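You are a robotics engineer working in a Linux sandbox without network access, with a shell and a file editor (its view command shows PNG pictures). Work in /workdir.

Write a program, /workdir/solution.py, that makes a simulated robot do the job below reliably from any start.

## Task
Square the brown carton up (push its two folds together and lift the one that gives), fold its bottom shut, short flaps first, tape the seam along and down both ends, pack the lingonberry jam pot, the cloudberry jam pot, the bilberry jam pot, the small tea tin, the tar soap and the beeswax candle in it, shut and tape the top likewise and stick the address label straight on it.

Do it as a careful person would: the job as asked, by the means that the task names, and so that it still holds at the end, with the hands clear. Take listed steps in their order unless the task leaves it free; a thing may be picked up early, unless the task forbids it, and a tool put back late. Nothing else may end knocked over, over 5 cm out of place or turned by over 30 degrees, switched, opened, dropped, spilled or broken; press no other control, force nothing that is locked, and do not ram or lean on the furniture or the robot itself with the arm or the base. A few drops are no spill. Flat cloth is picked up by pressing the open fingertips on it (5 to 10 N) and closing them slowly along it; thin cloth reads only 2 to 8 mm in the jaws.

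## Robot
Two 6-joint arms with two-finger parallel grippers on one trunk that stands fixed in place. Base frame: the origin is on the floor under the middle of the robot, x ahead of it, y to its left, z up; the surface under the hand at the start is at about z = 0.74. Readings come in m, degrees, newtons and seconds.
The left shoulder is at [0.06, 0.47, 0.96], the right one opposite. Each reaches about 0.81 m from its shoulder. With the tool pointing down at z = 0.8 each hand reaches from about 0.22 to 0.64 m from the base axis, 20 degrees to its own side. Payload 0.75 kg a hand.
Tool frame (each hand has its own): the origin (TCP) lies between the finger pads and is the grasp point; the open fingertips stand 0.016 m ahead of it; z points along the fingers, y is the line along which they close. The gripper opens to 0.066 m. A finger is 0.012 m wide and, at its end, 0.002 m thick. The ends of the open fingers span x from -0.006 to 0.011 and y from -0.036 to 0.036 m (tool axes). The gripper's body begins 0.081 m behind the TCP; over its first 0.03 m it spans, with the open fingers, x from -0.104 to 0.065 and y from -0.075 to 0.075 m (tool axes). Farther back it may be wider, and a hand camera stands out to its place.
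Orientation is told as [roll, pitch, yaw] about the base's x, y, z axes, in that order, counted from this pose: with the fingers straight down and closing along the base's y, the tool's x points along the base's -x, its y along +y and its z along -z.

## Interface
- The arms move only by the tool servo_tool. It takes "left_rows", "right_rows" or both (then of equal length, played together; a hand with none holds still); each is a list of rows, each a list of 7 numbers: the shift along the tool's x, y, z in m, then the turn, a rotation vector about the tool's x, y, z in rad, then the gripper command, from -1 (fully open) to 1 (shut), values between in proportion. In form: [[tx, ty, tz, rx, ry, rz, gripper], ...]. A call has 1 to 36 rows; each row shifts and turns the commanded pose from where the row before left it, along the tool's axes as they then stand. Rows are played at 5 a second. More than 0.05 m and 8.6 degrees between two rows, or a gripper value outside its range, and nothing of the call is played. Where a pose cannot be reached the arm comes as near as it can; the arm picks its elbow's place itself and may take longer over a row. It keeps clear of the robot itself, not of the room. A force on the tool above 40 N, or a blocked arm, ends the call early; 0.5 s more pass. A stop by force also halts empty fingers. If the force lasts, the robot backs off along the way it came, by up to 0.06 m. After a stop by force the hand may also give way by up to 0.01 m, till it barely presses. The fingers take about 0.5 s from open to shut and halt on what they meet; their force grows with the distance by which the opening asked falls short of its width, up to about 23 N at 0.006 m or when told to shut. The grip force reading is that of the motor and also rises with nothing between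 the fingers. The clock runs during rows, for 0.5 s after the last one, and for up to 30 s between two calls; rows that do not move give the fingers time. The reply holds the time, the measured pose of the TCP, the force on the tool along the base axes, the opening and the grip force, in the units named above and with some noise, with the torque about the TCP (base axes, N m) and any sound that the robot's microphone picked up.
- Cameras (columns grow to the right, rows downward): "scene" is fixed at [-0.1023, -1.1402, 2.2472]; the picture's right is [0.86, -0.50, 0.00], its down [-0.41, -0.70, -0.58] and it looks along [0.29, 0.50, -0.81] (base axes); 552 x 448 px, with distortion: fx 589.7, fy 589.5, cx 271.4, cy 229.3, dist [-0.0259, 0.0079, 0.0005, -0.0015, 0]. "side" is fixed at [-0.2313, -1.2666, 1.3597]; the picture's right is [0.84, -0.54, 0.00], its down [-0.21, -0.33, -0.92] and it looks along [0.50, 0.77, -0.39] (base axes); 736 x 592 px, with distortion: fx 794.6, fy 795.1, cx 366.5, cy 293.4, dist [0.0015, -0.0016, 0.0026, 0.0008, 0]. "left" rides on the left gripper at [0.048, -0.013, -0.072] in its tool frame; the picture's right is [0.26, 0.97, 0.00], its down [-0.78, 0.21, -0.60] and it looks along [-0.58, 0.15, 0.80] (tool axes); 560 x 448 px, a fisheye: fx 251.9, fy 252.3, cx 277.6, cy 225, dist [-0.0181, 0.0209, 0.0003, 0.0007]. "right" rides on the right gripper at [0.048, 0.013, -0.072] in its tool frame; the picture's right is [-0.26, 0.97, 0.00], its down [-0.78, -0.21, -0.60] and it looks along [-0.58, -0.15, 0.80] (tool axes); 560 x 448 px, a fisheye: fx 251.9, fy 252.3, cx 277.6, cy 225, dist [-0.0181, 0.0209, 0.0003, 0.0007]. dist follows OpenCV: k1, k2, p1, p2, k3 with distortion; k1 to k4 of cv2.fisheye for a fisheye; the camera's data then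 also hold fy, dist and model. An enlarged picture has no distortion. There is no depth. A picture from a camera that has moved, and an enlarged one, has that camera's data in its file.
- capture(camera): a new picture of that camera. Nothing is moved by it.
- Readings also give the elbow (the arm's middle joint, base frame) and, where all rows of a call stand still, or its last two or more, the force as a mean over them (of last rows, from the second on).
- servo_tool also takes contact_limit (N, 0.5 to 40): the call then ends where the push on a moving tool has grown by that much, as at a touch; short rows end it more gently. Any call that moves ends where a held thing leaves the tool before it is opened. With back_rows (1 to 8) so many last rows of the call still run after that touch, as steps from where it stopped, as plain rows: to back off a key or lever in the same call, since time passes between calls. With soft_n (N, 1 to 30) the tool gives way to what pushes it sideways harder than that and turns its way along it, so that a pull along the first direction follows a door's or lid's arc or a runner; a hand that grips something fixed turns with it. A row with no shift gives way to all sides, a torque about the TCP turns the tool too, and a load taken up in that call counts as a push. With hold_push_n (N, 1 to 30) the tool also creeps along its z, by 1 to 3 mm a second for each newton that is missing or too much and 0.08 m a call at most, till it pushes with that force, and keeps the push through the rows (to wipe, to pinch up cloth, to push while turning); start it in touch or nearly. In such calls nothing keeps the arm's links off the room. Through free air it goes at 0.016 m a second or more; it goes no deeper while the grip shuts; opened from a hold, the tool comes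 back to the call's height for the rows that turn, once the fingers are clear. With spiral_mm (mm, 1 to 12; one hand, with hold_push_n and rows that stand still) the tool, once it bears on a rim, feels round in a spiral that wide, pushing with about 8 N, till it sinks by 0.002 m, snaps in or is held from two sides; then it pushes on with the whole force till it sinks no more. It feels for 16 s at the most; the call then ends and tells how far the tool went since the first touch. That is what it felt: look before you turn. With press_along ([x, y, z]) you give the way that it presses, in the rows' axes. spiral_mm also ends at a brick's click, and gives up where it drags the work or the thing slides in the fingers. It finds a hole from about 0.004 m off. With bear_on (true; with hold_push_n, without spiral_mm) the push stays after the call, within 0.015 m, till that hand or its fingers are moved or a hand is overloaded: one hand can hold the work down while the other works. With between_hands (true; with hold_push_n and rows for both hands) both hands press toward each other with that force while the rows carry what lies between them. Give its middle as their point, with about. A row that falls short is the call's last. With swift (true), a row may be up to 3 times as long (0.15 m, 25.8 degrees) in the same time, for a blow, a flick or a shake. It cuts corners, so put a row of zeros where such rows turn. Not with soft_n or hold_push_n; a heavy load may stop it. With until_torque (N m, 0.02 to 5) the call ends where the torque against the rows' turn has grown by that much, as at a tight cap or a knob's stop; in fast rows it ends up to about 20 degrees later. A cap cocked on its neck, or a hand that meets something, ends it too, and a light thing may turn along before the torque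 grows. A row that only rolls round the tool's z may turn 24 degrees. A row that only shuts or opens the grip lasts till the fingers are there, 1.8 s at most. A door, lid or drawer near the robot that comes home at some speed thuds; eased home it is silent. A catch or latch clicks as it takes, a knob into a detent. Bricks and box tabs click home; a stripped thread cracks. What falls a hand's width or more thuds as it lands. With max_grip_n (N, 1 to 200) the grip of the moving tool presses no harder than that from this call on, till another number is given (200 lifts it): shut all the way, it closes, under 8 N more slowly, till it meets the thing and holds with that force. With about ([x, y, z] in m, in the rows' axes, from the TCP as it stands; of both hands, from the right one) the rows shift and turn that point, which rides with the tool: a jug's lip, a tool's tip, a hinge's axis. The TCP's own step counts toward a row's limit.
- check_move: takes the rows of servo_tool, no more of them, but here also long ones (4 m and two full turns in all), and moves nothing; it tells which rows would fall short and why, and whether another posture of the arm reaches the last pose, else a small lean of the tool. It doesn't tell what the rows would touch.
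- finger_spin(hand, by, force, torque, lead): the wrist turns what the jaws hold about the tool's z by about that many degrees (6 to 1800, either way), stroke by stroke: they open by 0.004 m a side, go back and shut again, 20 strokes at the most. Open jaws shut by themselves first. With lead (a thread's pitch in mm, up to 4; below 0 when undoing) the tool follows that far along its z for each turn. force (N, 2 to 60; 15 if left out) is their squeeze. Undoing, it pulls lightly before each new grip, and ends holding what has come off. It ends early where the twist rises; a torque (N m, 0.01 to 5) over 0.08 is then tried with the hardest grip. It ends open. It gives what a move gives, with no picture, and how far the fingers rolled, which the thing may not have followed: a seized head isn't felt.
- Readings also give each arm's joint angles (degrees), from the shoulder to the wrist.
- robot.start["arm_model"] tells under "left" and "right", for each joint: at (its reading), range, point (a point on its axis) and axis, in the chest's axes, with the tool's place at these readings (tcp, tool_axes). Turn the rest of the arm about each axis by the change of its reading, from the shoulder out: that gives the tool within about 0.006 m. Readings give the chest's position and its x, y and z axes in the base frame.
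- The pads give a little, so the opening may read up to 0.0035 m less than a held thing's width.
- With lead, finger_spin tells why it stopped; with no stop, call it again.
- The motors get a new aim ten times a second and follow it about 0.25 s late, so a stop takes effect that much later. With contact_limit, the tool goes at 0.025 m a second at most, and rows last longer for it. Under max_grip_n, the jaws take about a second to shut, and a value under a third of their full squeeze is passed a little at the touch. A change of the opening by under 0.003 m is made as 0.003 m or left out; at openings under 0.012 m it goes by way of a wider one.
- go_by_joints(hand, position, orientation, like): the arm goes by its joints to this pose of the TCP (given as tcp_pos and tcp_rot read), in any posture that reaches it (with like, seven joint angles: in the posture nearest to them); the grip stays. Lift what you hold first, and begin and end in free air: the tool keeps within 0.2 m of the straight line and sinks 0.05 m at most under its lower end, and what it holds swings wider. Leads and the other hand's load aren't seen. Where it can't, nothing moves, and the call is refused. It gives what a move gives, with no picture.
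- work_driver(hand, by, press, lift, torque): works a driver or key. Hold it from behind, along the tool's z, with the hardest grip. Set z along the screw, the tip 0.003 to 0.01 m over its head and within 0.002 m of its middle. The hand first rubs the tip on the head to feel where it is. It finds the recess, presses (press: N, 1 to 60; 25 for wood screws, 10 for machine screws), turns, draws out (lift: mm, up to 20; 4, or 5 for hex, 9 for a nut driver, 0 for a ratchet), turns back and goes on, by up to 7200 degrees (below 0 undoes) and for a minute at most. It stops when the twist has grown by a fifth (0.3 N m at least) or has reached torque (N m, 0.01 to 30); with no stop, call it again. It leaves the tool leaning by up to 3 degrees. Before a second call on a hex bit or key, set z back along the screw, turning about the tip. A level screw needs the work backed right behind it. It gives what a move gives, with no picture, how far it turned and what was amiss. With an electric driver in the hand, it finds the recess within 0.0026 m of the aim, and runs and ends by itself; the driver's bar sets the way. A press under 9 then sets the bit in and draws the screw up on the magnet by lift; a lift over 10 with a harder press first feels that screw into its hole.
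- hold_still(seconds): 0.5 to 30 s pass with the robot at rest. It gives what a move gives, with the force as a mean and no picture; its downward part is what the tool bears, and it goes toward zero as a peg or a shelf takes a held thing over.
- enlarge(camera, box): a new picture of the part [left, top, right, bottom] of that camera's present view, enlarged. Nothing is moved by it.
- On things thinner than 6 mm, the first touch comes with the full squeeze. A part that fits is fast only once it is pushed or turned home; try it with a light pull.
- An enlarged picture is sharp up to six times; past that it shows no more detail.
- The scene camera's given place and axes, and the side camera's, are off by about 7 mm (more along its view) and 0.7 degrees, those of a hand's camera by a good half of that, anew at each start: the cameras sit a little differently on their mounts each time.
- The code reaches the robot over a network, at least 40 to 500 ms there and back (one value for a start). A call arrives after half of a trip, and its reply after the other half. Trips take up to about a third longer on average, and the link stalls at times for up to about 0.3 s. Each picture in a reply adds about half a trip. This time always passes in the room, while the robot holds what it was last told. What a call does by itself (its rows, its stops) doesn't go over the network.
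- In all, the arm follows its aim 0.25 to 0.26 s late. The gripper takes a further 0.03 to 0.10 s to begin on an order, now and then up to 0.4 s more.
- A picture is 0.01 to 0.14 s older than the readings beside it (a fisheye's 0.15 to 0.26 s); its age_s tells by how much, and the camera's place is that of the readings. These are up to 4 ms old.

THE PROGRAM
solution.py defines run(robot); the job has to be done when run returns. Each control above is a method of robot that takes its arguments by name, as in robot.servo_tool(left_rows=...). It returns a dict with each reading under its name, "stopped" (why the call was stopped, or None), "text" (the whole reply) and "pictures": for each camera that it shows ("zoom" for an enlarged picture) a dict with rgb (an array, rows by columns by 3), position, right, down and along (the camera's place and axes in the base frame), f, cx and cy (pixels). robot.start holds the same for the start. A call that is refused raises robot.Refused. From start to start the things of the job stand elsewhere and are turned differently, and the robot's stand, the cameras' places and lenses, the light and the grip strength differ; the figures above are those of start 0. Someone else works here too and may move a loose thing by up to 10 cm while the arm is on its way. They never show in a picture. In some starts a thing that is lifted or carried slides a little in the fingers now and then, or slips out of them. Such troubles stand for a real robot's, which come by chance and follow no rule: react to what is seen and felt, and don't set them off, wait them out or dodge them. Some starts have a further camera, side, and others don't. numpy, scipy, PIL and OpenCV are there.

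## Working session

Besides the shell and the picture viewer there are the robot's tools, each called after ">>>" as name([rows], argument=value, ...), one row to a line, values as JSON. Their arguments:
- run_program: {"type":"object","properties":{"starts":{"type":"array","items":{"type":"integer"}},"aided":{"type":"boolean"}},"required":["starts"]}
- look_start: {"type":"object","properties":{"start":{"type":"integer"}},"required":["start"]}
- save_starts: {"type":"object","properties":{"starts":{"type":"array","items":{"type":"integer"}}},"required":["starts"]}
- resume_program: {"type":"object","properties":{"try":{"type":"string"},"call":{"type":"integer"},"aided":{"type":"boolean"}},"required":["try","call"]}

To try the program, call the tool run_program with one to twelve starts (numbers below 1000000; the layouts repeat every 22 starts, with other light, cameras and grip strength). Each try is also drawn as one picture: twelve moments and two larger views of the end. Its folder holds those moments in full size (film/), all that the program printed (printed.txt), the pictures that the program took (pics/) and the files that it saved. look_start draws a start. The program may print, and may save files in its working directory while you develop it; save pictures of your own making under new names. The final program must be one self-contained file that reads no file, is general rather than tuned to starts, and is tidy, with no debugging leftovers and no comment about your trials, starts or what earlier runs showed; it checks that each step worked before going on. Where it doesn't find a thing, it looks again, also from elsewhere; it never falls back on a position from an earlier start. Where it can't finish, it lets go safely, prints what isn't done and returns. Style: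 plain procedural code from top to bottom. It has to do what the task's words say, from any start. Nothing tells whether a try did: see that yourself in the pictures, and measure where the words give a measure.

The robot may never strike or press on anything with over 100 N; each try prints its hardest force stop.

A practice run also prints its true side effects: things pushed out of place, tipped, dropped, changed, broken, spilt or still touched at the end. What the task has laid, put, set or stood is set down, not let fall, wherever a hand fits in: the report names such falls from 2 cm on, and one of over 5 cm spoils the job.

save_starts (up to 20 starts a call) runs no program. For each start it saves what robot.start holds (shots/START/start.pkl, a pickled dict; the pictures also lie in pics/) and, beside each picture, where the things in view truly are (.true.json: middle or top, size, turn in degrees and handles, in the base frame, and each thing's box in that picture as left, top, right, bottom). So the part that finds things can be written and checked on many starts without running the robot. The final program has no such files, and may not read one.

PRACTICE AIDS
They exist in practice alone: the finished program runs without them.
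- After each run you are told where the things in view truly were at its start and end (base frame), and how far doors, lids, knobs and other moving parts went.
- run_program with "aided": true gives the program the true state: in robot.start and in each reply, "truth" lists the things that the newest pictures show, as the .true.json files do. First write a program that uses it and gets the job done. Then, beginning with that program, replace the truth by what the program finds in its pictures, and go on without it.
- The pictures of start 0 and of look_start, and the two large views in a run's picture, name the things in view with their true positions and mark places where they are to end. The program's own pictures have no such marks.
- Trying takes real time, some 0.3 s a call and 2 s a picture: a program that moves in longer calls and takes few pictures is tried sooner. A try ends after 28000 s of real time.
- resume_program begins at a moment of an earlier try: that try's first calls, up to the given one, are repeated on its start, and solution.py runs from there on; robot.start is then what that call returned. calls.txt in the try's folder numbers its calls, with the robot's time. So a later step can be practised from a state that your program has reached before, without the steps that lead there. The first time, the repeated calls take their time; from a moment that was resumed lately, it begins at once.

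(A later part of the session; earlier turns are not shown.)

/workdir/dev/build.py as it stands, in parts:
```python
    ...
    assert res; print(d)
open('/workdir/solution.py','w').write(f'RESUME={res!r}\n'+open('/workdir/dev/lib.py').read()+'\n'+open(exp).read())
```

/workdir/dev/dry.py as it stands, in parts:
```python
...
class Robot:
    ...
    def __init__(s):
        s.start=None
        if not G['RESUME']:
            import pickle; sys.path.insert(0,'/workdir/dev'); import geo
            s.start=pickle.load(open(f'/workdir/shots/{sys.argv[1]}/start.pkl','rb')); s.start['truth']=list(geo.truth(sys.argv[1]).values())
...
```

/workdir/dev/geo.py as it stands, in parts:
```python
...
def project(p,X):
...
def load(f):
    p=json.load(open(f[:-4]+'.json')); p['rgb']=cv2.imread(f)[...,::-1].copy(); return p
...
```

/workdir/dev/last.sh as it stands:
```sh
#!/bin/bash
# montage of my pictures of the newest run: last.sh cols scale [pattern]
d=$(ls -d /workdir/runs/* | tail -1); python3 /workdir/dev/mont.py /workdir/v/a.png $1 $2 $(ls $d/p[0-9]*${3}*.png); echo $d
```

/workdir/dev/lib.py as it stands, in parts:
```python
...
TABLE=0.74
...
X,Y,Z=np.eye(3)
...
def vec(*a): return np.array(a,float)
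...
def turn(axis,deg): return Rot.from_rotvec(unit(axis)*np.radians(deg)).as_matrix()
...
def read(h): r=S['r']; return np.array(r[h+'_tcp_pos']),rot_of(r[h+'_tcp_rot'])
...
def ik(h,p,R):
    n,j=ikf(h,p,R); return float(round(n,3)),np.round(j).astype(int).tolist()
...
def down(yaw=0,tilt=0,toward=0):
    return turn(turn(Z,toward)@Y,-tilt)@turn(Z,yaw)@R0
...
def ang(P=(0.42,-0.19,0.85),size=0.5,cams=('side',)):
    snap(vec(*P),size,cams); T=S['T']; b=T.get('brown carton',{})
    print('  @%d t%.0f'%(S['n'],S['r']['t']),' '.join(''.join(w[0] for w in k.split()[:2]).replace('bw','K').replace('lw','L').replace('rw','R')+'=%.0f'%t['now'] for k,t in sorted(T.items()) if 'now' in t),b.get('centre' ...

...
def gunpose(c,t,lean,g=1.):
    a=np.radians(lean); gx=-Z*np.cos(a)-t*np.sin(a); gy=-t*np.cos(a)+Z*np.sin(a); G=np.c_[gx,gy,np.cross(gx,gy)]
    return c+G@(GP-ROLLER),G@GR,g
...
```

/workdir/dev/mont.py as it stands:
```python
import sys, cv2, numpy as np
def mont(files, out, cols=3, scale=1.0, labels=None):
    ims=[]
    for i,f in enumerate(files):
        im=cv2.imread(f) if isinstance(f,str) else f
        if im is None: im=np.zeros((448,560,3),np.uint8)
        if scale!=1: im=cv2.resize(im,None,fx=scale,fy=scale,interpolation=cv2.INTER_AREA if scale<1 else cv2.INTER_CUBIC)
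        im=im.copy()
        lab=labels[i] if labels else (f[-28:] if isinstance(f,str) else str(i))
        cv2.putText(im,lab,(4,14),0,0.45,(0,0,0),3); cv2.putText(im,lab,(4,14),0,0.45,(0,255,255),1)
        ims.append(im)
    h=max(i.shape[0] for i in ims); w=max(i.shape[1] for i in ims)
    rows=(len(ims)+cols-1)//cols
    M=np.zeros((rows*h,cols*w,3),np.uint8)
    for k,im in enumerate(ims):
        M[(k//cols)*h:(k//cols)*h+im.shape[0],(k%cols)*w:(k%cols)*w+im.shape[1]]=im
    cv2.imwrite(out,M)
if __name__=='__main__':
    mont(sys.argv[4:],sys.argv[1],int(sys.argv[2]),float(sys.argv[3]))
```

>>> run_program(starts=[11])

```text
start 11: the program ran to its end; ended at 48 s after 33 calls; force stops 0; side effects: none; picture: runs/034_start11/film.png
truly, at the start (base frame, m): brown carton middle [0.463, -0.125, 0.742], turned -96.0 degrees; lingonberry jam pot middle [0.582, 0.04, 0.771], turned -177.0 degrees; brown carton inside top [0.422, -0.121, 0.818], turned -96.0 degrees; cloudberry jam pot middle [0.36, 0.078, 0.771], turned 178.0 degrees; bilberry jam pot middle [0.352, 0.171, 0.771], turned 70.0 degrees; small tea tin middle [0.45, 0.185, 0.774], turned -1.0 degrees; tar soap middle [0.494, 0.282, 0.753], turned -86.0 degrees; beeswax candle middle [0.452, 0.042, 0.769], turned -46.0 degrees; address label middle [0.625, 0.159, 0.815], turned -93.0 degrees; brown carton left bottom flap middle [0.384, -0.087, 0.748], turned to 0.0 degrees (shut 90.0, open 0.0); brown carton front bottom flap middle [0.378, -0.117, 0.742], turned to 0.0 degrees (shut 90.0, open 0.0); brown carton left wall middle [0.466, -0.095, 0.748], turned to 2.0 degrees (shut 90.0, open 0.0); brown carton back bottom flap middle [0.363, -0.266, 0.751], turned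 to 0.0 degrees (shut 90.0, open 0.0); brown carton right bottom flap middle [0.364, -0.296, 0.744], turned to -0.0 degrees (shut 90.0, open 0.0); brown carton back wall middle [0.449, -0.274, 0.751], turned to 178.0 degrees (shut 90.0, open 0.0); brown carton right wall middle [0.446, -0.304, 0.744], turned to 2.0 degrees (shut 90.0, open 0.0)
truly, at the end (base frame, m): brown carton middle [0.463, -0.125, 0.742], turned -96.0 degrees; lingonberry jam pot middle [0.582, 0.04, 0.771], turned -177.0 degrees; brown carton inside top [0.422, -0.121, 0.818], turned -96.0 degrees; cloudberry jam pot middle [0.36, 0.078, 0.771], turned 178.0 degrees; bilberry jam pot middle [0.352, 0.171, 0.771], turned 70.0 degrees; small tea tin middle [0.45, 0.185, 0.774], turned -1.0 degrees; tar soap middle [0.494, 0.282, 0.753], turned -86.0 degrees; beeswax candle middle [0.452, 0.042, 0.769], turned -46.0 degrees; address label middle [0.625, 0.159, 0.815], turned -93.0 degrees; brown carton right wall middle [0.446, -0.304, 0.744], turned to 2.0 degrees (shut 90.0, open 0.0); brown carton right top flap middle [0.528, -0.312, 0.744], turned to -0.0 degrees (shut 90.0, open 0.0); brown carton back wall middle [0.449, -0.274, 0.751], turned to 178.0 degrees (shut 90.0, open 0.0); brown carton back top flap middle [0.535, -0.283, 0.751], turned to 0.0 degrees (shut 90.0, open 0.0); brown carton right bottom flap middle [0.364, -0.296, 0.744], turned to -0.0 degrees (shut 90.0, open 0.0); brown carton back bottom flap middle [0.363, -0.266, 0.751], turned to 0.0 degrees (shut 90.0, open 0.0); red tape gun middle [0.505, -0.51, 0.769], turned -11.0 degrees
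truly, parts that move: brown carton left bottom flap turns from 90 (shut) to 0 (open) degrees: 0 at the start, 0 to 0 on the way, 0 at the end; brown carton front bottom flap turns from 90 (shut) to 0 (open) degrees: 0 at the start, 0 to 0 on the way, 0 at the end; brown carton left wall turns from 90 (shut) to 0 (open) degrees: 2 at the start, 2 to 2 on the way, 2 at the end; brown carton back bottom flap turns from 90 (shut) to 0 (open) degrees: 0 at the start, 0 to 0 on the way, 0 at the end; brown carton right bottom flap turns from 90 (shut) to 0 (open) degrees: -0 at the start, -0 to -0 on the way, -0 at the end; brown carton back wall turns from 90 (shut) to 0 (open) degrees: 178 at the start, 178 to 178 on the way, 178 at the end; brown carton right wall turns from 90 (shut) to 0 (open) degrees: 2 at the start, 2 to 2 on the way, 2 at the end; brown carton right top flap turns from 90 (shut) to 0 (open) degrees: -0 at the start, -0 to -0 on the way, -0 at the end
```

```bash
cd /workdir && dev/last.sh 5 0.42
```

```text
/workdir/runs/034_start11
```

View /workdir/v/a.png

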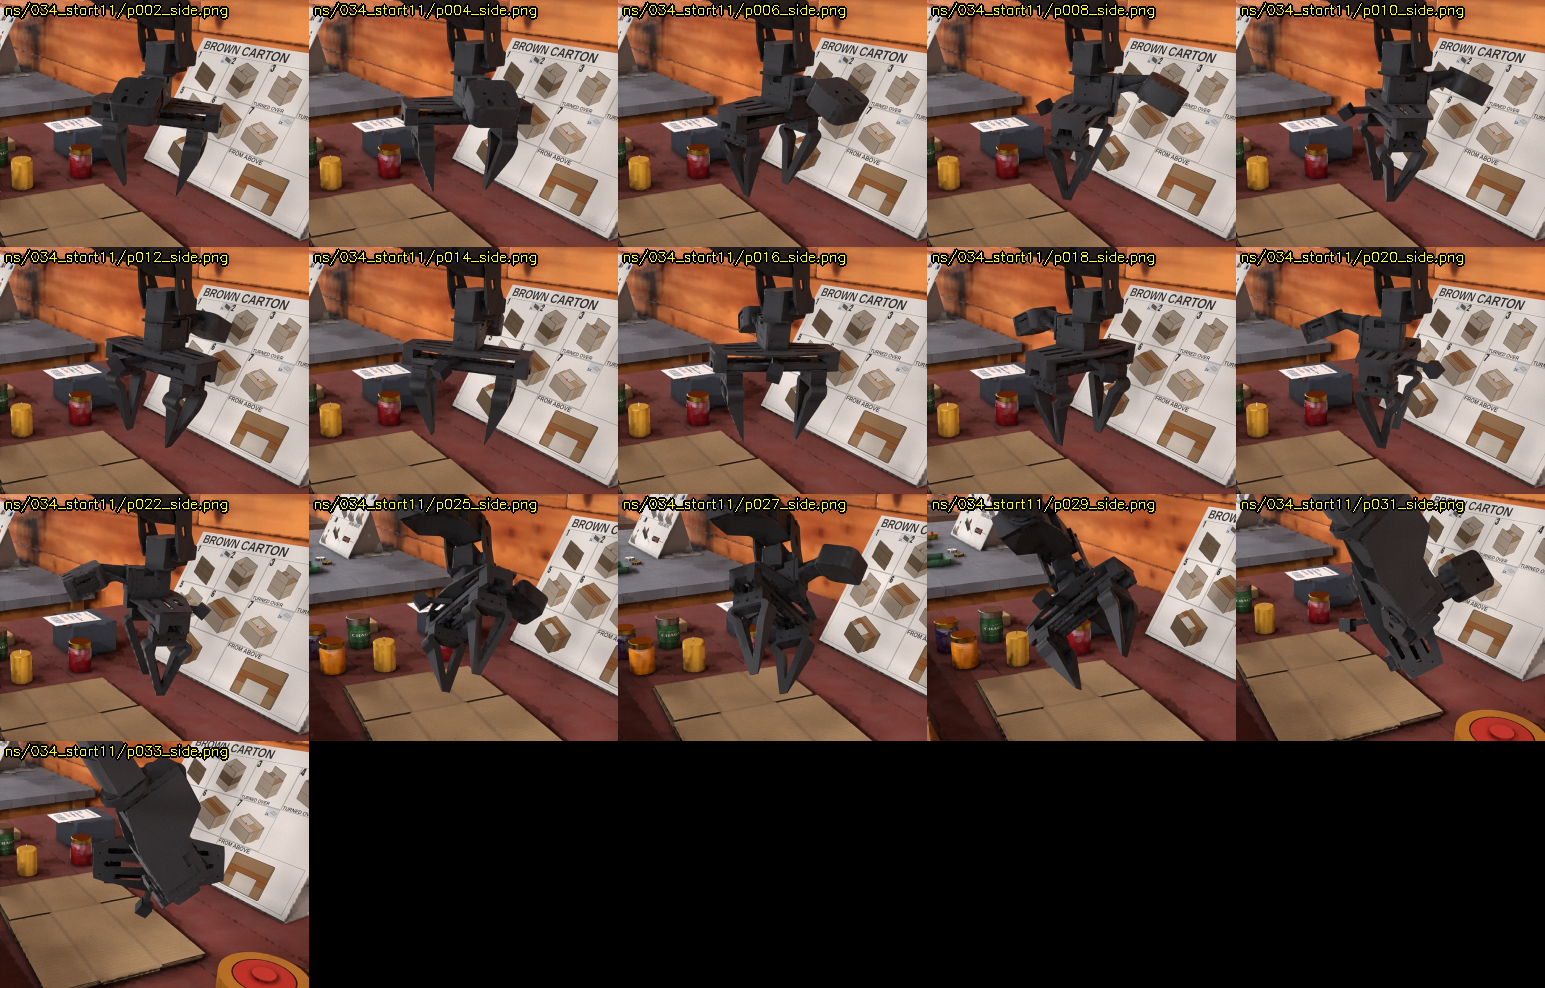

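```bash
cd /workdir && cat > dev/carve.py <<'E'
import sys,glob,numpy as np,cv2; sys.path.insert(0,'/workdir/dev'); import geo
from scipy.optimize import minimize
from scipy.spatial.transform import Rotation as Rot
V=[]
for f in sorted(glob.glob('/workdir/runs/034*/p0*_side.png'))[:11]:
    p=geo.load(f); P=np.load(f[:f.rindex('/')]+'/pose'+f[-12:-9]+'.npy'); im=cv2.GaussianBlur(p['rgb'],(3,3),0).astype(int)
    m=((im.max(2)<85)&(im.max(2)-im.min(2)<13)).astype(np.uint8); m=cv2.morphologyEx(m,cv2.MORPH_CLOSE,np.ones((5,5)))
    V.append((p,P,cv2.GaussianBlur(m.astype(np.float32),(0,0),1.5)))
def grid(s):
    g=np.stack(np.meshgrid(np.arange(-.125,.08,s),np.arange(-.09,.09,s),np.arange(-.2,.03,s),indexing='ij'),-1); return g
def occ(g,x):
    o=np.ones(len(g),np.float32); W=Rot.from_rotvec([x[3],x[4],0]).as_matrix()
    for p,P,m in V:
        uv=geo.project(p,g@(W@P[:,:3]).T+P[:,3]+x[:3]); u=np.clip(uv[:,0].round().astype(int),0,m.shape[1]-1); v=np.clip(uv[:,1].round().astype(int),0,m.shape[0]-1)
        o=np.minimum(o,m[v,u])
    return o
g=grid(.006).reshape(-1,3); g=g[g[:,2]>-.14]
r=minimize(lambda x:-occ(g,np.r_[.84*x[0]+.54*x[1],-.54*x[0]+.84*x[1],0,x[2:]*5]*.001).sum(),np.zeros(4),method='Nelder-Mead',options=dict(initial_simplex=np.r_[np.zeros((1,4)),np.eye(4)*6],maxfev=200)); x=r.x; x=np.r_[.84*x[0]+.54*x[1],-.54*x[0]+.84*x[1],0,x[2:]*5]*.001; print(x,r.fun)
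G=grid(.0015); o=occ(G.reshape(-1,3),x).reshape(G.shape[:3])>.4
ims=[]
for ax,(a,b) in ((1,(0,2)),(0,(1,2)),(2,(0,1))):
    im=cv2.resize((255-np.clip(o.sum(ax)*6+(o.any(ax))*60,0,230)).astype(np.uint8).T,None,fx=4,fy=4,interpolation=0); im=cv2.cvtColor(im,cv2.COLOR_GRAY2BGR); lo=[-.125,-.09,-.2]
    for k in range(-20,9):
        u=int((k*.01-lo[a])/.0015*4+2); v=int((k*.01-lo[b])/.0015*4+2); c=(0,0,255) if k%5==0 else (255,200,120)
        cv2.line(im,(u,0),(u,2000),c,1); cv2.line(im,(0,v),(2000,v),c,1)
        if k%5==0: cv2.putText(im,str(k*10),(u+2,12),0,.45,(0,100,0)); cv2.putText(im,str(k*10),(2,v-2),0,.45,(0,100,0))
    ims.append(np.pad(im,((0,640-im.shape[0]),(0,10),(0,0))))
cv2.imwrite('/workdir/v/a.png',np.hstack(ims))
E
python3 dev/carve.py
```

```text
[ 0.22975419  0.30564798  0.         -0.05497457  0.08031838] -3387.180908203125
```

View /workdir/v/a.png

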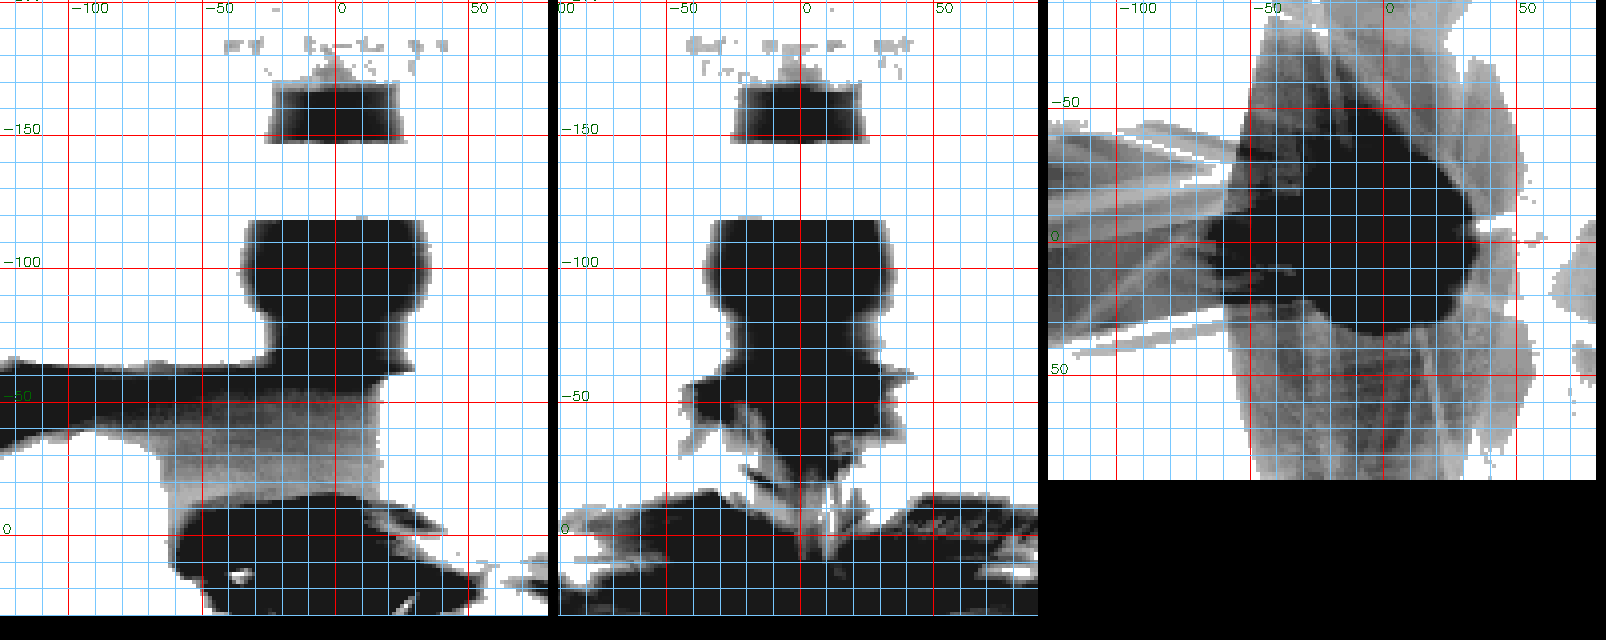

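```bash
cd /workdir && python3 - <<'E'
s=open('dev/carve.py').read()
a=s.index('r=minimize'); b=s.index('G=grid(.0015)')
s=s[:a]+'''best=max(((occ(g,np.r_[.84*a*.001,-.54*a*.001,0,.54*b*.01,.84*b*.01]).sum(),a,b) for a in range(-24,25,2) for b in range(-8,9,2))); print(best); a,b=best[1:]; x=np.r_[.84*a*.001,-.54*a*.001,0,.54*b*.01,.84*b*.01]
'''+s[b:]
open('dev/carve.py','w').write(s)
E
python3 dev/carve.py
```

```text
(np.float32(1001.57526), -2, 2)
```

View /workdir/v/a.png

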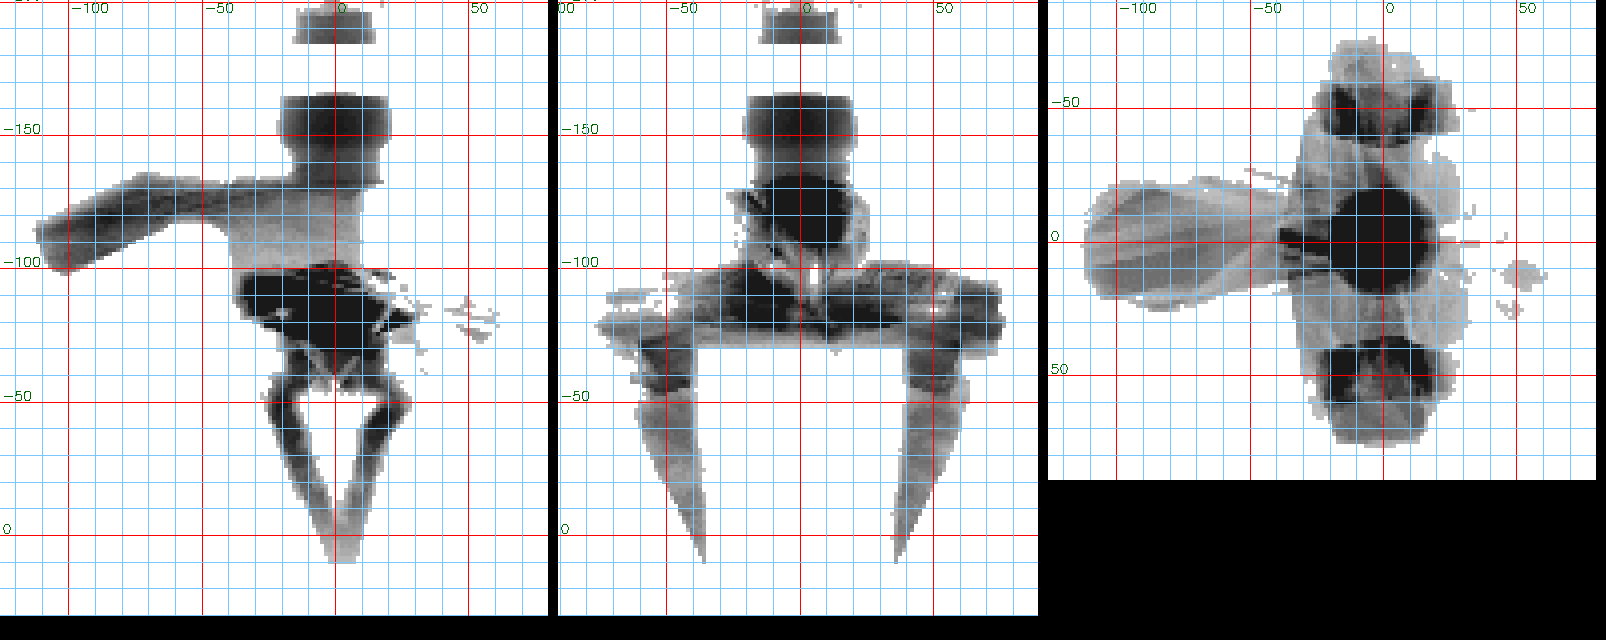

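```bash
cd /workdir
cat > dev/coll.py <<'E'
import numpy as np
def blk(x0,x1,y0,y1,z0,z1,s=.005):
    g=np.stack(np.meshgrid(*[np.linspace(a,b,max(2,int(abs(b-a)/s)+1)) for a,b in((x0,x1),(y0,y1),(z0,z1))],indexing='ij'),-1)
    m=np.ones(g.shape[:3],bool); m[1:-1,1:-1,1:-1]=False; return g[m]
def parts(gap,h='right'):
    f=[]
    for z in np.arange(.016,-.069,-.004):
        x0,x1,y0,y1=[np.interp(-z,[-.016,.047,.068],v) for v in([-.004,-.025,-.02],[.008,.028,.02],[0,.005,.006],[.003,.029,.027])]
        for s in(1,-1): f.append(blk(x0,x1,s*(gap/2+y0),s*(gap/2+y1),z,z))
    f=np.vstack(f); c=.013 if h=='right' else -.013
    return dict(tip=f[f[:,2]>0],finger=f[f[:,2]<=0],rail=blk(-.035,.027,-.075,.075,-.068,-.1),cube=blk(.04,.064,c-.01,c+.01,-.066,-.088),
      dummy=np.vstack([blk(-.112,-.085,-.023,.023,-.095,-.125),blk(-.085,-.04,-.023,.023,-.11,-.135)]),body=np.vstack([blk(-.04,.014,-.025,.025,-.1,-.135),blk(-.024,.024,-.024,.024,-.135,-.23)]))
def panel(o,u,v,lu,lv,t=.002): return (o,np.c_[u,v,np.cross(u,v)],np.array([lu,lv,t]))
def box(c,e,zt,ang):
    Z=np.array([0,0,1.]); f=np.cross(Z,e); P={}
    for k,n,d,w,dz in(('near',e,.107,.0715,-.004),('far',-e,.107,.0715,-.004),('left',-f,.0765,.105,0),('right',f,.0765,.105,0)):
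        H=np.array([c[0],c[1],zt+dz])-d*n; a=np.radians(ang.get(k,0)); u=np.cos(a)*Z+np.sin(a)*n; v=np.cross(Z,n)
        P[k]=panel(H+.0375*u,u,v,.0375,w); P[k+'W']=panel(H-.085*Z,Z,v,.085,w+.003)
    return P
def dist(X,p):
    d=np.abs((X-p[0])@p[1])-p[2]; return (np.linalg.norm(np.maximum(d,0),axis=1)+np.minimum(d.max(1),0)).min()
def cloud(pose,h):
    p,R,g=pose; return {k:X@R.T+p for k,X in parts((1-g)/2*.066,h).items()}
def report(pose,h,P,lim=.012):
    return ' '.join(f'{k}-{n}:{d*1000:.0f}' for k,X in cloud(pose,h).items() for n,q in P.items() for d in[dist(X,q)] if d<lim)
def hands(a,b):
    from scipy.spatial import cKDTree
    A,B=cloud(a,'left'),cloud(b,'right'); return min((round(cKDTree(X).query(Y)[0].min(),3),k,n) for k,X in A.items() for n,Y in B.items())
E
cat > dev/flaps.py <<'E'
def azim(v): return float(np.degrees(np.arctan2(v[1],v[0])))
def aim(az,pitch,roll):
    """roll 0: fisheye down, +90: fisheye to the right of the pointing direction, 180: fisheye up"""
    return down(az,90-pitch,az)@turn(Z,-roll)
def tip_at(p,R,g=1.):
    """pose that puts the lowest corner of the fingertips at p"""
    return p-R@vec(0.008 if R[2,0]<0 else -0.004,0,0.016)+0.003*abs(R[2,1])*Z,R,g
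def on_flap(H,n,a,az,roll,lift=0.,r=0.06):
    """hand outside the flap, pressing it in to a degrees"""
    t=np.radians(a); flat=20. if roll==180 else 28.; d=turn(Z,az)@X
    pitch=flat+np.interp(a,[55,90,110],[-13,10,24])
    u=np.cos(t)*Z+np.sin(t)*n; m=np.sin(t)*Z-np.cos(t)*n; s=np.radians(flat-pitch)
    tip=H+np.interp(a,[70,90],[0.075,r])*u+np.interp(a,[55,75],[0.02,0.])/(d@n)*(np.cos(s)*d+np.sin(s)*Z)+0.002*np.sin(t)*m+lift*Z
    return tip_at(tip,aim(az,pitch,roll))
def hook(H,n,a,lift=0.):
    """hand over the box, drawing the far flap in"""
    t=np.radians(a); u=np.cos(t)*Z+np.sin(t)*n; m=np.sin(t)*Z-np.cos(t)*n; s=np.radians(13)
    tip=H+np.interp(a,[25,55,90],[0.075,0.06,0.052])*u+np.interp(a,[15,50],[0.018,0.])*(-np.cos(s)*n-np.sin(s)*Z)+0.002*np.sin(t)*m+lift*Z
    return tip_at(tip,aim(azim(-n),41,65))
E
cat > dev/t3.py <<'E'
RESUME=None
exec(open('/workdir/dev/lib.py').read()); exec(open('/workdir/dev/flaps.py').read())
import sys; sys.path.insert(0,'/workdir/dev'); import coll
c=vec(0.41,-0.15,TABLE); e=turn(Z,-15)@X; f=np.cross(Z,e); zt=TABLE+0.172
print(aim(0,0,90)[:,0],aim(0,0,65)[:,0])
Hn,Hf=c-0.107*e+0.168*Z,c+0.107*e+0.168*Z; Hl,Hr=c+0.0765*f+0.172*Z,c-0.0765*f+0.172*Z
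print('near by right')
for a in (0,30,55,75,90,105):
    w=on_flap(Hn+0.025*f,e,a,15,65); print(a,ik('right',*w[:2]),coll.report(w,'right',coll.box(c,e,zt,dict(near=a))))
print('near by left')
for a in (0,30,55,75,90,105):
    w=on_flap(Hn-0.025*f,e,a,-50,180); print(a,ik('left',*w[:2]),coll.report(w,'left',coll.box(c,e,zt,dict(near=a))))
print('far')
for a in (0,15,30,45,60,75,90,95):
    w=hook(Hf-0.008*f,-e,a); print(a,ik('right',*w[:2]),coll.report(w,'right',coll.box(c,e,zt,dict(far=a,near=max(a,52)))))
print('left long')
for a in (0,20,30,35,40):
    v=on_flap(Hl+0.05*e,-f,a,-95,180); B=coll.box(c,e,zt,dict(far=95,near=95,left=a)); print(a,ik('left',*v[:2]),coll.report(v,'left',B),'|',coll.report(w,'right',B),coll.hands(v,w))
for a in (0,50,70,90):
    v=on_flap(Hl+0.05*e,-f,90,-95,180,r=0.05); w=on_flap(Hr-0.02*e,f,a,70,180);B=coll.box(c,e,zt,dict(far=95,near=95,left=90,right=a)); print(a,ik('left',*v[:2]),ik('right',*w[:2]),coll.report(v,'left',B),'|',coll.report(w,'right',B),coll.hands(v,w))
E
python3 dev/t3.py
```

```text
[-4.93038066e-32 -1.00000000e+00 -2.22044605e-16] [-9.38401050e-17 -9.06307787e-01 -4.22618262e-01]
near by right
0 (0.351, [78, 10, 120, -96, 60, 64]) tip-near:6 finger-near:1
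30 (0.349, [71, 11, 121, -102, 55, 66]) tip-near:6 finger-near:1
55 (0.347, [67, 15, 121, -108, 53, 72]) tip-near:7 finger-near:1 rail-near:12 rail-nearW:12 cube-near:10
75 (0.349, [67, 12, 121, -93, 44, 59]) tip-near:0 finger-near:5 cube-right:5
90 (0.363, [65, 12, 118, -76, 39, 44]) tip-near:0 finger-near:3 cube-right:8
105 (0.383, [62, 14, 113, -55, 36, 23]) tip-near:-1 finger-near:2 finger-nearW:12
near by left
0 (0.489, [-76, 36, 83, 128, 33, 44]) tip-near:4 finger-near:-1 rail-near:5 rail-left:9
30 (0.507, [-72, 40, 78, 131, 30, 42]) tip-near:5 finger-near:-1 rail-near:1 rail-left:-2
55 (0.519, [-70, 45, 73, 135, 29, 39]) tip-near:6 finger-near:-2 rail-near:-2 rail-left:-2 dummy-nearW:3
75 (0.514, [-70, 42, 75, 107, 19, 65]) tip-near:-1 finger-near:3 rail-near:11 rail-left:-2
90 (0.526, [-70, 43, 71, 65, 19, 106]) tip-near:0 finger-near:3 rail-left:-2
105 (0.549, [-69, 46, 61, 32, 29, 139]) tip-near:-1 finger-near:1 finger-nearW:7 rail-left:-2
far
0 (0.484, [46, 22, 85, -52, 57, 20]) tip-far:1 finger-far:0
15 (0.475, [48, 21, 88, -53, 58, 23]) tip-far:1 finger-far:1
30 (0.463, [51, 20, 92, -54, 59, 27]) tip-far:-1 finger-far:5 rail-left:12
45 (0.452, [53, 19, 95, -55, 58, 31]) tip-far:-1 finger-far:5 rail-near:-1 rail-left:12
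60 (0.445, [54, 20, 97, -57, 58, 34]) tip-far:-2 finger-far:2 rail-near:-1 rail-left:12
75 (0.44, [55, 21, 98, -58, 56, 37]) tip-far:-1 finger-far:0 rail-near:1 rail-left:12
90 (0.437, [54, 23, 99, -59, 55, 39]) tip-far:0 finger-far:4 rail-near:-0 rail-left:12
95 (0.436, [54, 23, 99, -60, 55, 40]) tip-far:0 finger-far:6 rail-near:-0 rail-left:12 dummy-left:10
left long
0 (0.572, [-40, 54, 50, -91, 54, -79]) tip-left:4 finger-left:0 | tip-far:0 finger-far:6 rail-near:-0 rail-left:12 dummy-left:10 (np.float64(0.01), 'finger', 'dummy')
20 (0.582, [-42, 57, 43, -89, 52, -82]) tip-left:5 finger-left:-0 | tip-far:0 finger-far:6 rail-near:-0 rail-left:-1 dummy-left:9 body-left:3 (np.float64(0.001), 'rail', 'dummy')
30 (0.587, [-43, 60, 40, -88, 51, -84]) tip-left:5 finger-left:0 | tip-far:0 finger-far:6 rail-near:-0 rail-left:-2 body-left:2 (np.float64(0.001), 'rail', 'dummy')
35 (0.59, [-44, 61, 38, -88, 51, -85]) tip-left:5 finger-left:-0 | tip-far:0 finger-far:6 rail-near:-0 rail-left:-2 body-left:4 (np.float64(0.001), 'rail', 'dummy')
40 (0.592, [-44, 62, 36, -88, 50, -85]) tip-left:5 finger-left:-0 | tip-far:0 finger-far:6 finger-left:6 rail-near:-0 rail-left:-2 body-left:5 (np.float64(0.001), 'rail', 'dummy')
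0 (0.601, [-45, 65, 26, -54, 55, -112]) (0.261, [16, 2, 140, 115, 63, 34]) tip-far:9 tip-left:0 finger-far:12 finger-left:3 finger-leftW:11 | tip-right:5 finger-right:0 (np.float64(0.116), 'finger', 'tip')
50 (0.601, [-45, 65, 26, -54, 55, -112]) (0.289, [25, 11, 134, 126, 60, 27]) tip-far:9 tip-left:0 finger-far:12 finger-left:3 finger-leftW:11 | tip-right:6 finger-right:0 (np.float64(0.063), 'finger', 'tip')
70 (0.601, [-45, 65, 26, -54, 55, -112]) (0.295, [27, 10, 133, 120, 49, 33]) tip-far:9 tip-left:0 finger-far:12 finger-left:3 finger-leftW:11 | tip-right:0 finger-right:3 (np.float64(0.061), 'finger', 'tip')
90 (0.601, [-45, 65, 26, -54, 55, -112]) (0.303, [27, 7, 131, 104, 37, 48]) tip-far:9 tip-left:0 finger-far:12 finger-left:3 finger-leftW:11 | tip-right:0 finger-right:3 (np.float64(0.07), 'tip', 'tip')
```

```bash
cd /workdir && cat > dev/t4.py <<'E'
RESUME=None
exec(open('/workdir/dev/lib.py').read()); exec(open('/workdir/dev/flaps.py').read())
import sys; sys.path.insert(0,'/workdir/dev'); import coll
c=vec(0,0,0); res=[]
B={(s,a):coll.box(c,X,0,{s:a}) for s in('left','right') for a in(0,18,35)}
for gap in (0,0.033,0.066):
  P=coll.parts(gap); A=np.vstack(list(P.values()))[::3]
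  for roll in list(range(30,151,10)):
    for pitch in np.arange(15,55,.5):
        R=aim(0,pitch,roll)
        if (P['rail']@R[2]).min()>=(P['tip']@R[2]).min(): break
    for psi in range(-30,31,10):
        R=aim(psi,pitch,roll); t=P['tip']@R.T; t=t[t[:,2].argmin()]; r=P['rail']@R.T; r=r[r[:,2].argmin()]; span=t[0]-r[0]
        if span<0.095: continue
        W=A@R.T-vec((t[0]+r[0])/2,0,t[2]+0.004)
        if W[:,2].min()<-0.006: continue
        for side,oth in(('left','right'),('right','left')):
            res.append(max((round(min(min(coll.dist(W+o*Y,B[side,a][side]) for a in(0,18,35)),coll.dist(W+o*Y,B[oth,0][oth])),4),side,gap,roll,pitch,psi,round(o,3),round(span,3)) for o in np.arange(-.05,.051,.005)))
for side in('left','right'):
    for r in sorted([r for r in res if r[1]==side],reverse=True)[:8]: print([float(x) if not isinstance(x,str) else x for x in r])
E
time python3 dev/t4.py
```

```text
[0.0046, 'left', 0.0, 60.0, 41.0, 30.0, 0.02, 0.105]
[0.004, 'left', 0.0, 50.0, 39.0, 30.0, 0.015, 0.109]
[0.0035, 'left', 0.033, 50.0, 33.5, 30.0, 0.015, 0.097]
[0.003, 'left', 0.033, 60.0, 34.5, 20.0, 0.01, 0.1]
[0.003, 'left', 0.0, 70.0, 41.5, 10.0, -0.0, 0.112]
[0.0029, 'left', 0.033, 70.0, 35.0, 10.0, -0.0, 0.101]
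[0.0029, 'left', 0.0, 60.0, 41.0, 20.0, 0.01, 0.111]
[0.002, 'left', 0.0, 70.0, 41.5, 30.0, 0.02, 0.1]
[0.0071, 'right', 0.0, 60.0, 41.0, 30.0, 0.05, 0.105]
[0.0067, 'right', 0.0, 50.0, 39.0, 30.0, 0.04, 0.109]
[0.0053, 'right', 0.033, 50.0, 33.5, 30.0, 0.04, 0.097]
[0.0049, 'right', 0.0, 70.0, 41.5, 20.0, 0.045, 0.108]
[0.0041, 'right', 0.0, 60.0, 41.0, 20.0, 0.035, 0.111]
[0.0032, 'right', 0.033, 70.0, 35.0, 20.0, 0.045, 0.097]
[0.0031, 'right', 0.033, 60.0, 34.5, 20.0, 0.035, 0.1]
[0.0023, 'right', 0.033, 50.0, 33.5, 20.0, 0.03, 0.101]
real	0m3.557s
user	0m3.730s
sys	0m0.032s
```

```bash
cd /workdir && sed -i 's/for roll in list(range(30,151,10))/for roll in list(range(-100,-29,10))/; s/for a in(0,18,35)/for a in(0,15,28)/g; s/for psi in range(-30,31,10)/for psi in range(-40,31,10)/' dev/t4.py && sed -i "s/for side in('left','right'):\$/for side in('left',):/; s/\[:8\]/[:22]/" dev/t4.py && python3 dev/t4.py
```

```text
[0.0036, 'left', 0.0, -40.0, 36.0, -40.0, -0.05, 0.107]
[0.0031, 'left', 0.0, -80.0, 41.5, -20.0, -0.045, 0.103]
[0.003, 'left', 0.0, -80.0, 41.5, -10.0, -0.04, 0.109]
[0.0018, 'left', 0.033, -80.0, 35.0, -10.0, -0.04, 0.099]
[0.0014, 'left', 0.033, -70.0, 35.0, -20.0, -0.05, 0.097]
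[0.0013, 'left', 0.0, -70.0, 41.5, -20.0, -0.05, 0.108]
[0.0011, 'left', 0.0, -40.0, 36.0, -30.0, -0.04, 0.111]
[0.001, 'left', 0.033, -50.0, 33.5, -30.0, -0.05, 0.097]
[0.001, 'left', 0.0, -60.0, 41.0, -30.0, -0.05, 0.105]
[0.0001, 'left', 0.0, -50.0, 39.0, -30.0, -0.05, 0.109]
[0.0001, 'left', 0.0, -70.0, 41.5, -30.0, -0.045, 0.1]
[-0.0, 'left', 0.033, -40.0, 31.0, -30.0, -0.04, 0.1]
[0.0, 'left', 0.033, -90.0, 33.5, -40.0, -0.045, 0.101]
[-0.0003, 'left', 0.033, -80.0, 35.0, 0.0, -0.025, 0.102]
[-0.0003, 'left', 0.033, -90.0, 33.5, 0.0, -0.045, 0.101]
[-0.0003, 'left', 0.0, -30.0, 32.0, -40.0, -0.05, 0.11]
[-0.0003, 'left', 0.0, -50.0, 39.0, -40.0, -0.045, 0.103]
[-0.0003, 'left', 0.0, -90.0, 41.0, 0.0, -0.045, 0.111]
[-0.0004, 'left', 0.033, -100.0, 36.0, 10.0, -0.01, 0.098]
[-0.0004, 'left', 0.0, -90.0, 41.0, 20.0, 0.005, 0.105]
[-0.0004, 'left', 0.0, -90.0, 41.0, -20.0, -0.05, 0.103]
[-0.0004, 'left', 0.0, -90.0, 41.0, -30.0, -0.05, 0.099]
```

```bash
cd /workdir
cat > dev/t5.py <<'E'
RESUME=None
exec(open('/workdir/dev/lib.py').read()); exec(open('/workdir/dev/flaps.py').read())
for az in (0,-10,-20):
 for wy in (-0.12,-0.17):
  for wx in (0.34,0.44):
    c=vec(wx,wy,0); e=turn(Z,az)@X; out=[]
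    for zt in (0.914,0.84):
        ws=[gunpose(c+a*e+(zt+b)*Z,-e,l) for a,b,l in((0.13,-0.045,-8),(0.12,0.012,-5),(0,0.012,25),(-0.12,0.012,45),(-0.125,-0.045,45),(-0.125,-0.045,25))]
        out.append([ik('right',*w[:2]) for w in ws])
    o=out[0]+out[1]; J=np.array([j for n,j in o]); w=ws[3][0]-0.2*ws[3][1][:,2]
    print(az,wy,wx,'reach',max(n for n,j in o),min(n for n,j in o),'min',J.min(0),'max',J.max(0),'end',out[0][4][1],out[1][4][1],'wrist',w.round(2))
E
python3 dev/t5.py
```

```text
0 -0.12 0.34 reach 0.571 0.216 min [  22  -28   50 -143    3 -147] max [102  38 149  61  80 158] end [102, -23, 142, -88, 35, -125] [102, -10, 149, -114, 39, -92] wrist [ 0.02 -0.27  1.1 ]
0 -0.12 0.44 reach 0.654 0.22 min [  19  -27   13 -157   11 -113] max [ 74  65 149  94  92 178] end [74, -22, 141, -113, 11, -113] [74, -10, 149, -157, 26, -68] wrist [ 0.12 -0.27  1.1 ]
0 -0.17 0.34 reach 0.556 0.172 min [  17  -39   58 -109    2 -152] max [106  34 158  71  82 142] end [106, -34, 149, -81, 39, -130] [106, -20, 158, -109, 41, -95] wrist [ 0.02 -0.32  1.1 ]
0 -0.17 0.44 reach 0.641 0.176 min [  14  -37   13 -167    5 -127] max [ 69  65 157  88  96 148] end [69, -33, 149, -102, 5, -127] [69, -19, 157, -167, 24, -61] wrist [ 0.12 -0.32  1.1 ]
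-10 -0.12 0.34 reach 0.538 0.274 min [  20  -19   66 -101   12 -152] max [104  29 137  59  70 131] end [104, -10, 131, -84, 46, -122] [104, 0, 137, -101, 46, -98] wrist [ 0.   -0.22  1.1 ]
-10 -0.12 0.44 reach 0.621 0.269 min [  16  -16   13 -124    3 -149] max [ 82  57 138 157  87 144] end [82, -11, 132, -96, 27, -122] [82, -1, 138, -124, 33, -89] wrist [ 0.1  -0.22  1.1 ]
-10 -0.17 0.34 reach 0.524 0.229 min [  14  -30   71  -99   15 -160] max [108  27 147  59  73 118] end [108, -20, 140, -82, 49, -122] [108, -8, 147, -99, 49, -97] wrist [ 0.   -0.27  1.1 ]
-10 -0.17 0.44 reach 0.609 0.223 min [  11  -26   13 -129    7 -155] max [ 80  57 148 114  91 128] end [80, -21, 141, -95, 25, -124] [80, -9, 148, -129, 32, -85] wrist [ 0.1  -0.27  1.1 ]
-20 -0.12 0.34 reach 0.504 0.313 min [  18  -16   79  -90   12 -169] max [104  22 129  62  61 170] end [104, 1, 118, -79, 54, -122] [104, 9, 124, -90, 52, -104] wrist [-0.01 -0.16  1.1 ]
-20 -0.12 0.44 reach 0.586 0.327 min [  15   -7   41 -105   12 -160] max [ 86  41 126  54  73 134] end [86, -1, 120, -87, 38, -124] [86, 8, 126, -105, 40, -101] wrist [ 0.09 -0.16  1.1 ]
-20 -0.17 0.34 reach 0.492 0.269 min [  11  -24   83  -91   10 -136] max [106  19 139  62  65 163] end [106, -8, 128, -79, 56, -120] [106, 2, 134, -91, 54, -100] wrist [-0.01 -0.21  1.1 ]
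-20 -0.17 0.44 reach 0.575 0.279 min [   9  -16   48 -109   10 -170] max [ 85  39 136  56  75 121] end [85, -10, 130, -89, 38, -122] [85, 1, 136, -109, 40, -96] wrist [ 0.09 -0.21  1.1 ]
```

```bash
cd /workdir && python3 - <<'E'
import sys; sys.path.insert(0,'dev'); import geo,cv2,numpy as np
ims=[]
for s,c in ((11,'scene'),(0,'scene'),(0,'side'),(5,'side')):
    p=geo.load(f'shots/{s}/pics/000_{c}.png'); im=cv2.resize(np.clip(p['rgb'][...,::-1].astype(float)**0.7*255**0.3,0,255).astype(np.uint8),(800,646),interpolation=cv2.INTER_CUBIC); k=800/p['rgb'].shape[1]
    def line(P,col): cv2.polylines(im,[(geo.project(p,np.array(P))*k).astype(np.int32)],False,col,1)
    line([[0,0,z] for z in np.linspace(.74,1.4,9)],(0,255,0))
    for z in (0.8,1.0,1.2,1.3): line([[.04*np.cos(a),.04*np.sin(a),z] for a in np.linspace(0,6.3,20)],(0,255,255))
    line([[.18*np.cos(a),.18*np.sin(a),0.74] for a in np.linspace(0,6.3,40)],(255,0,255))
    ims.append(im)
cv2.imwrite('v/a.png',np.vstack([np.hstack(ims[:2]),np.hstack(ims[2:])]))
E
```

```text
(no output)
```

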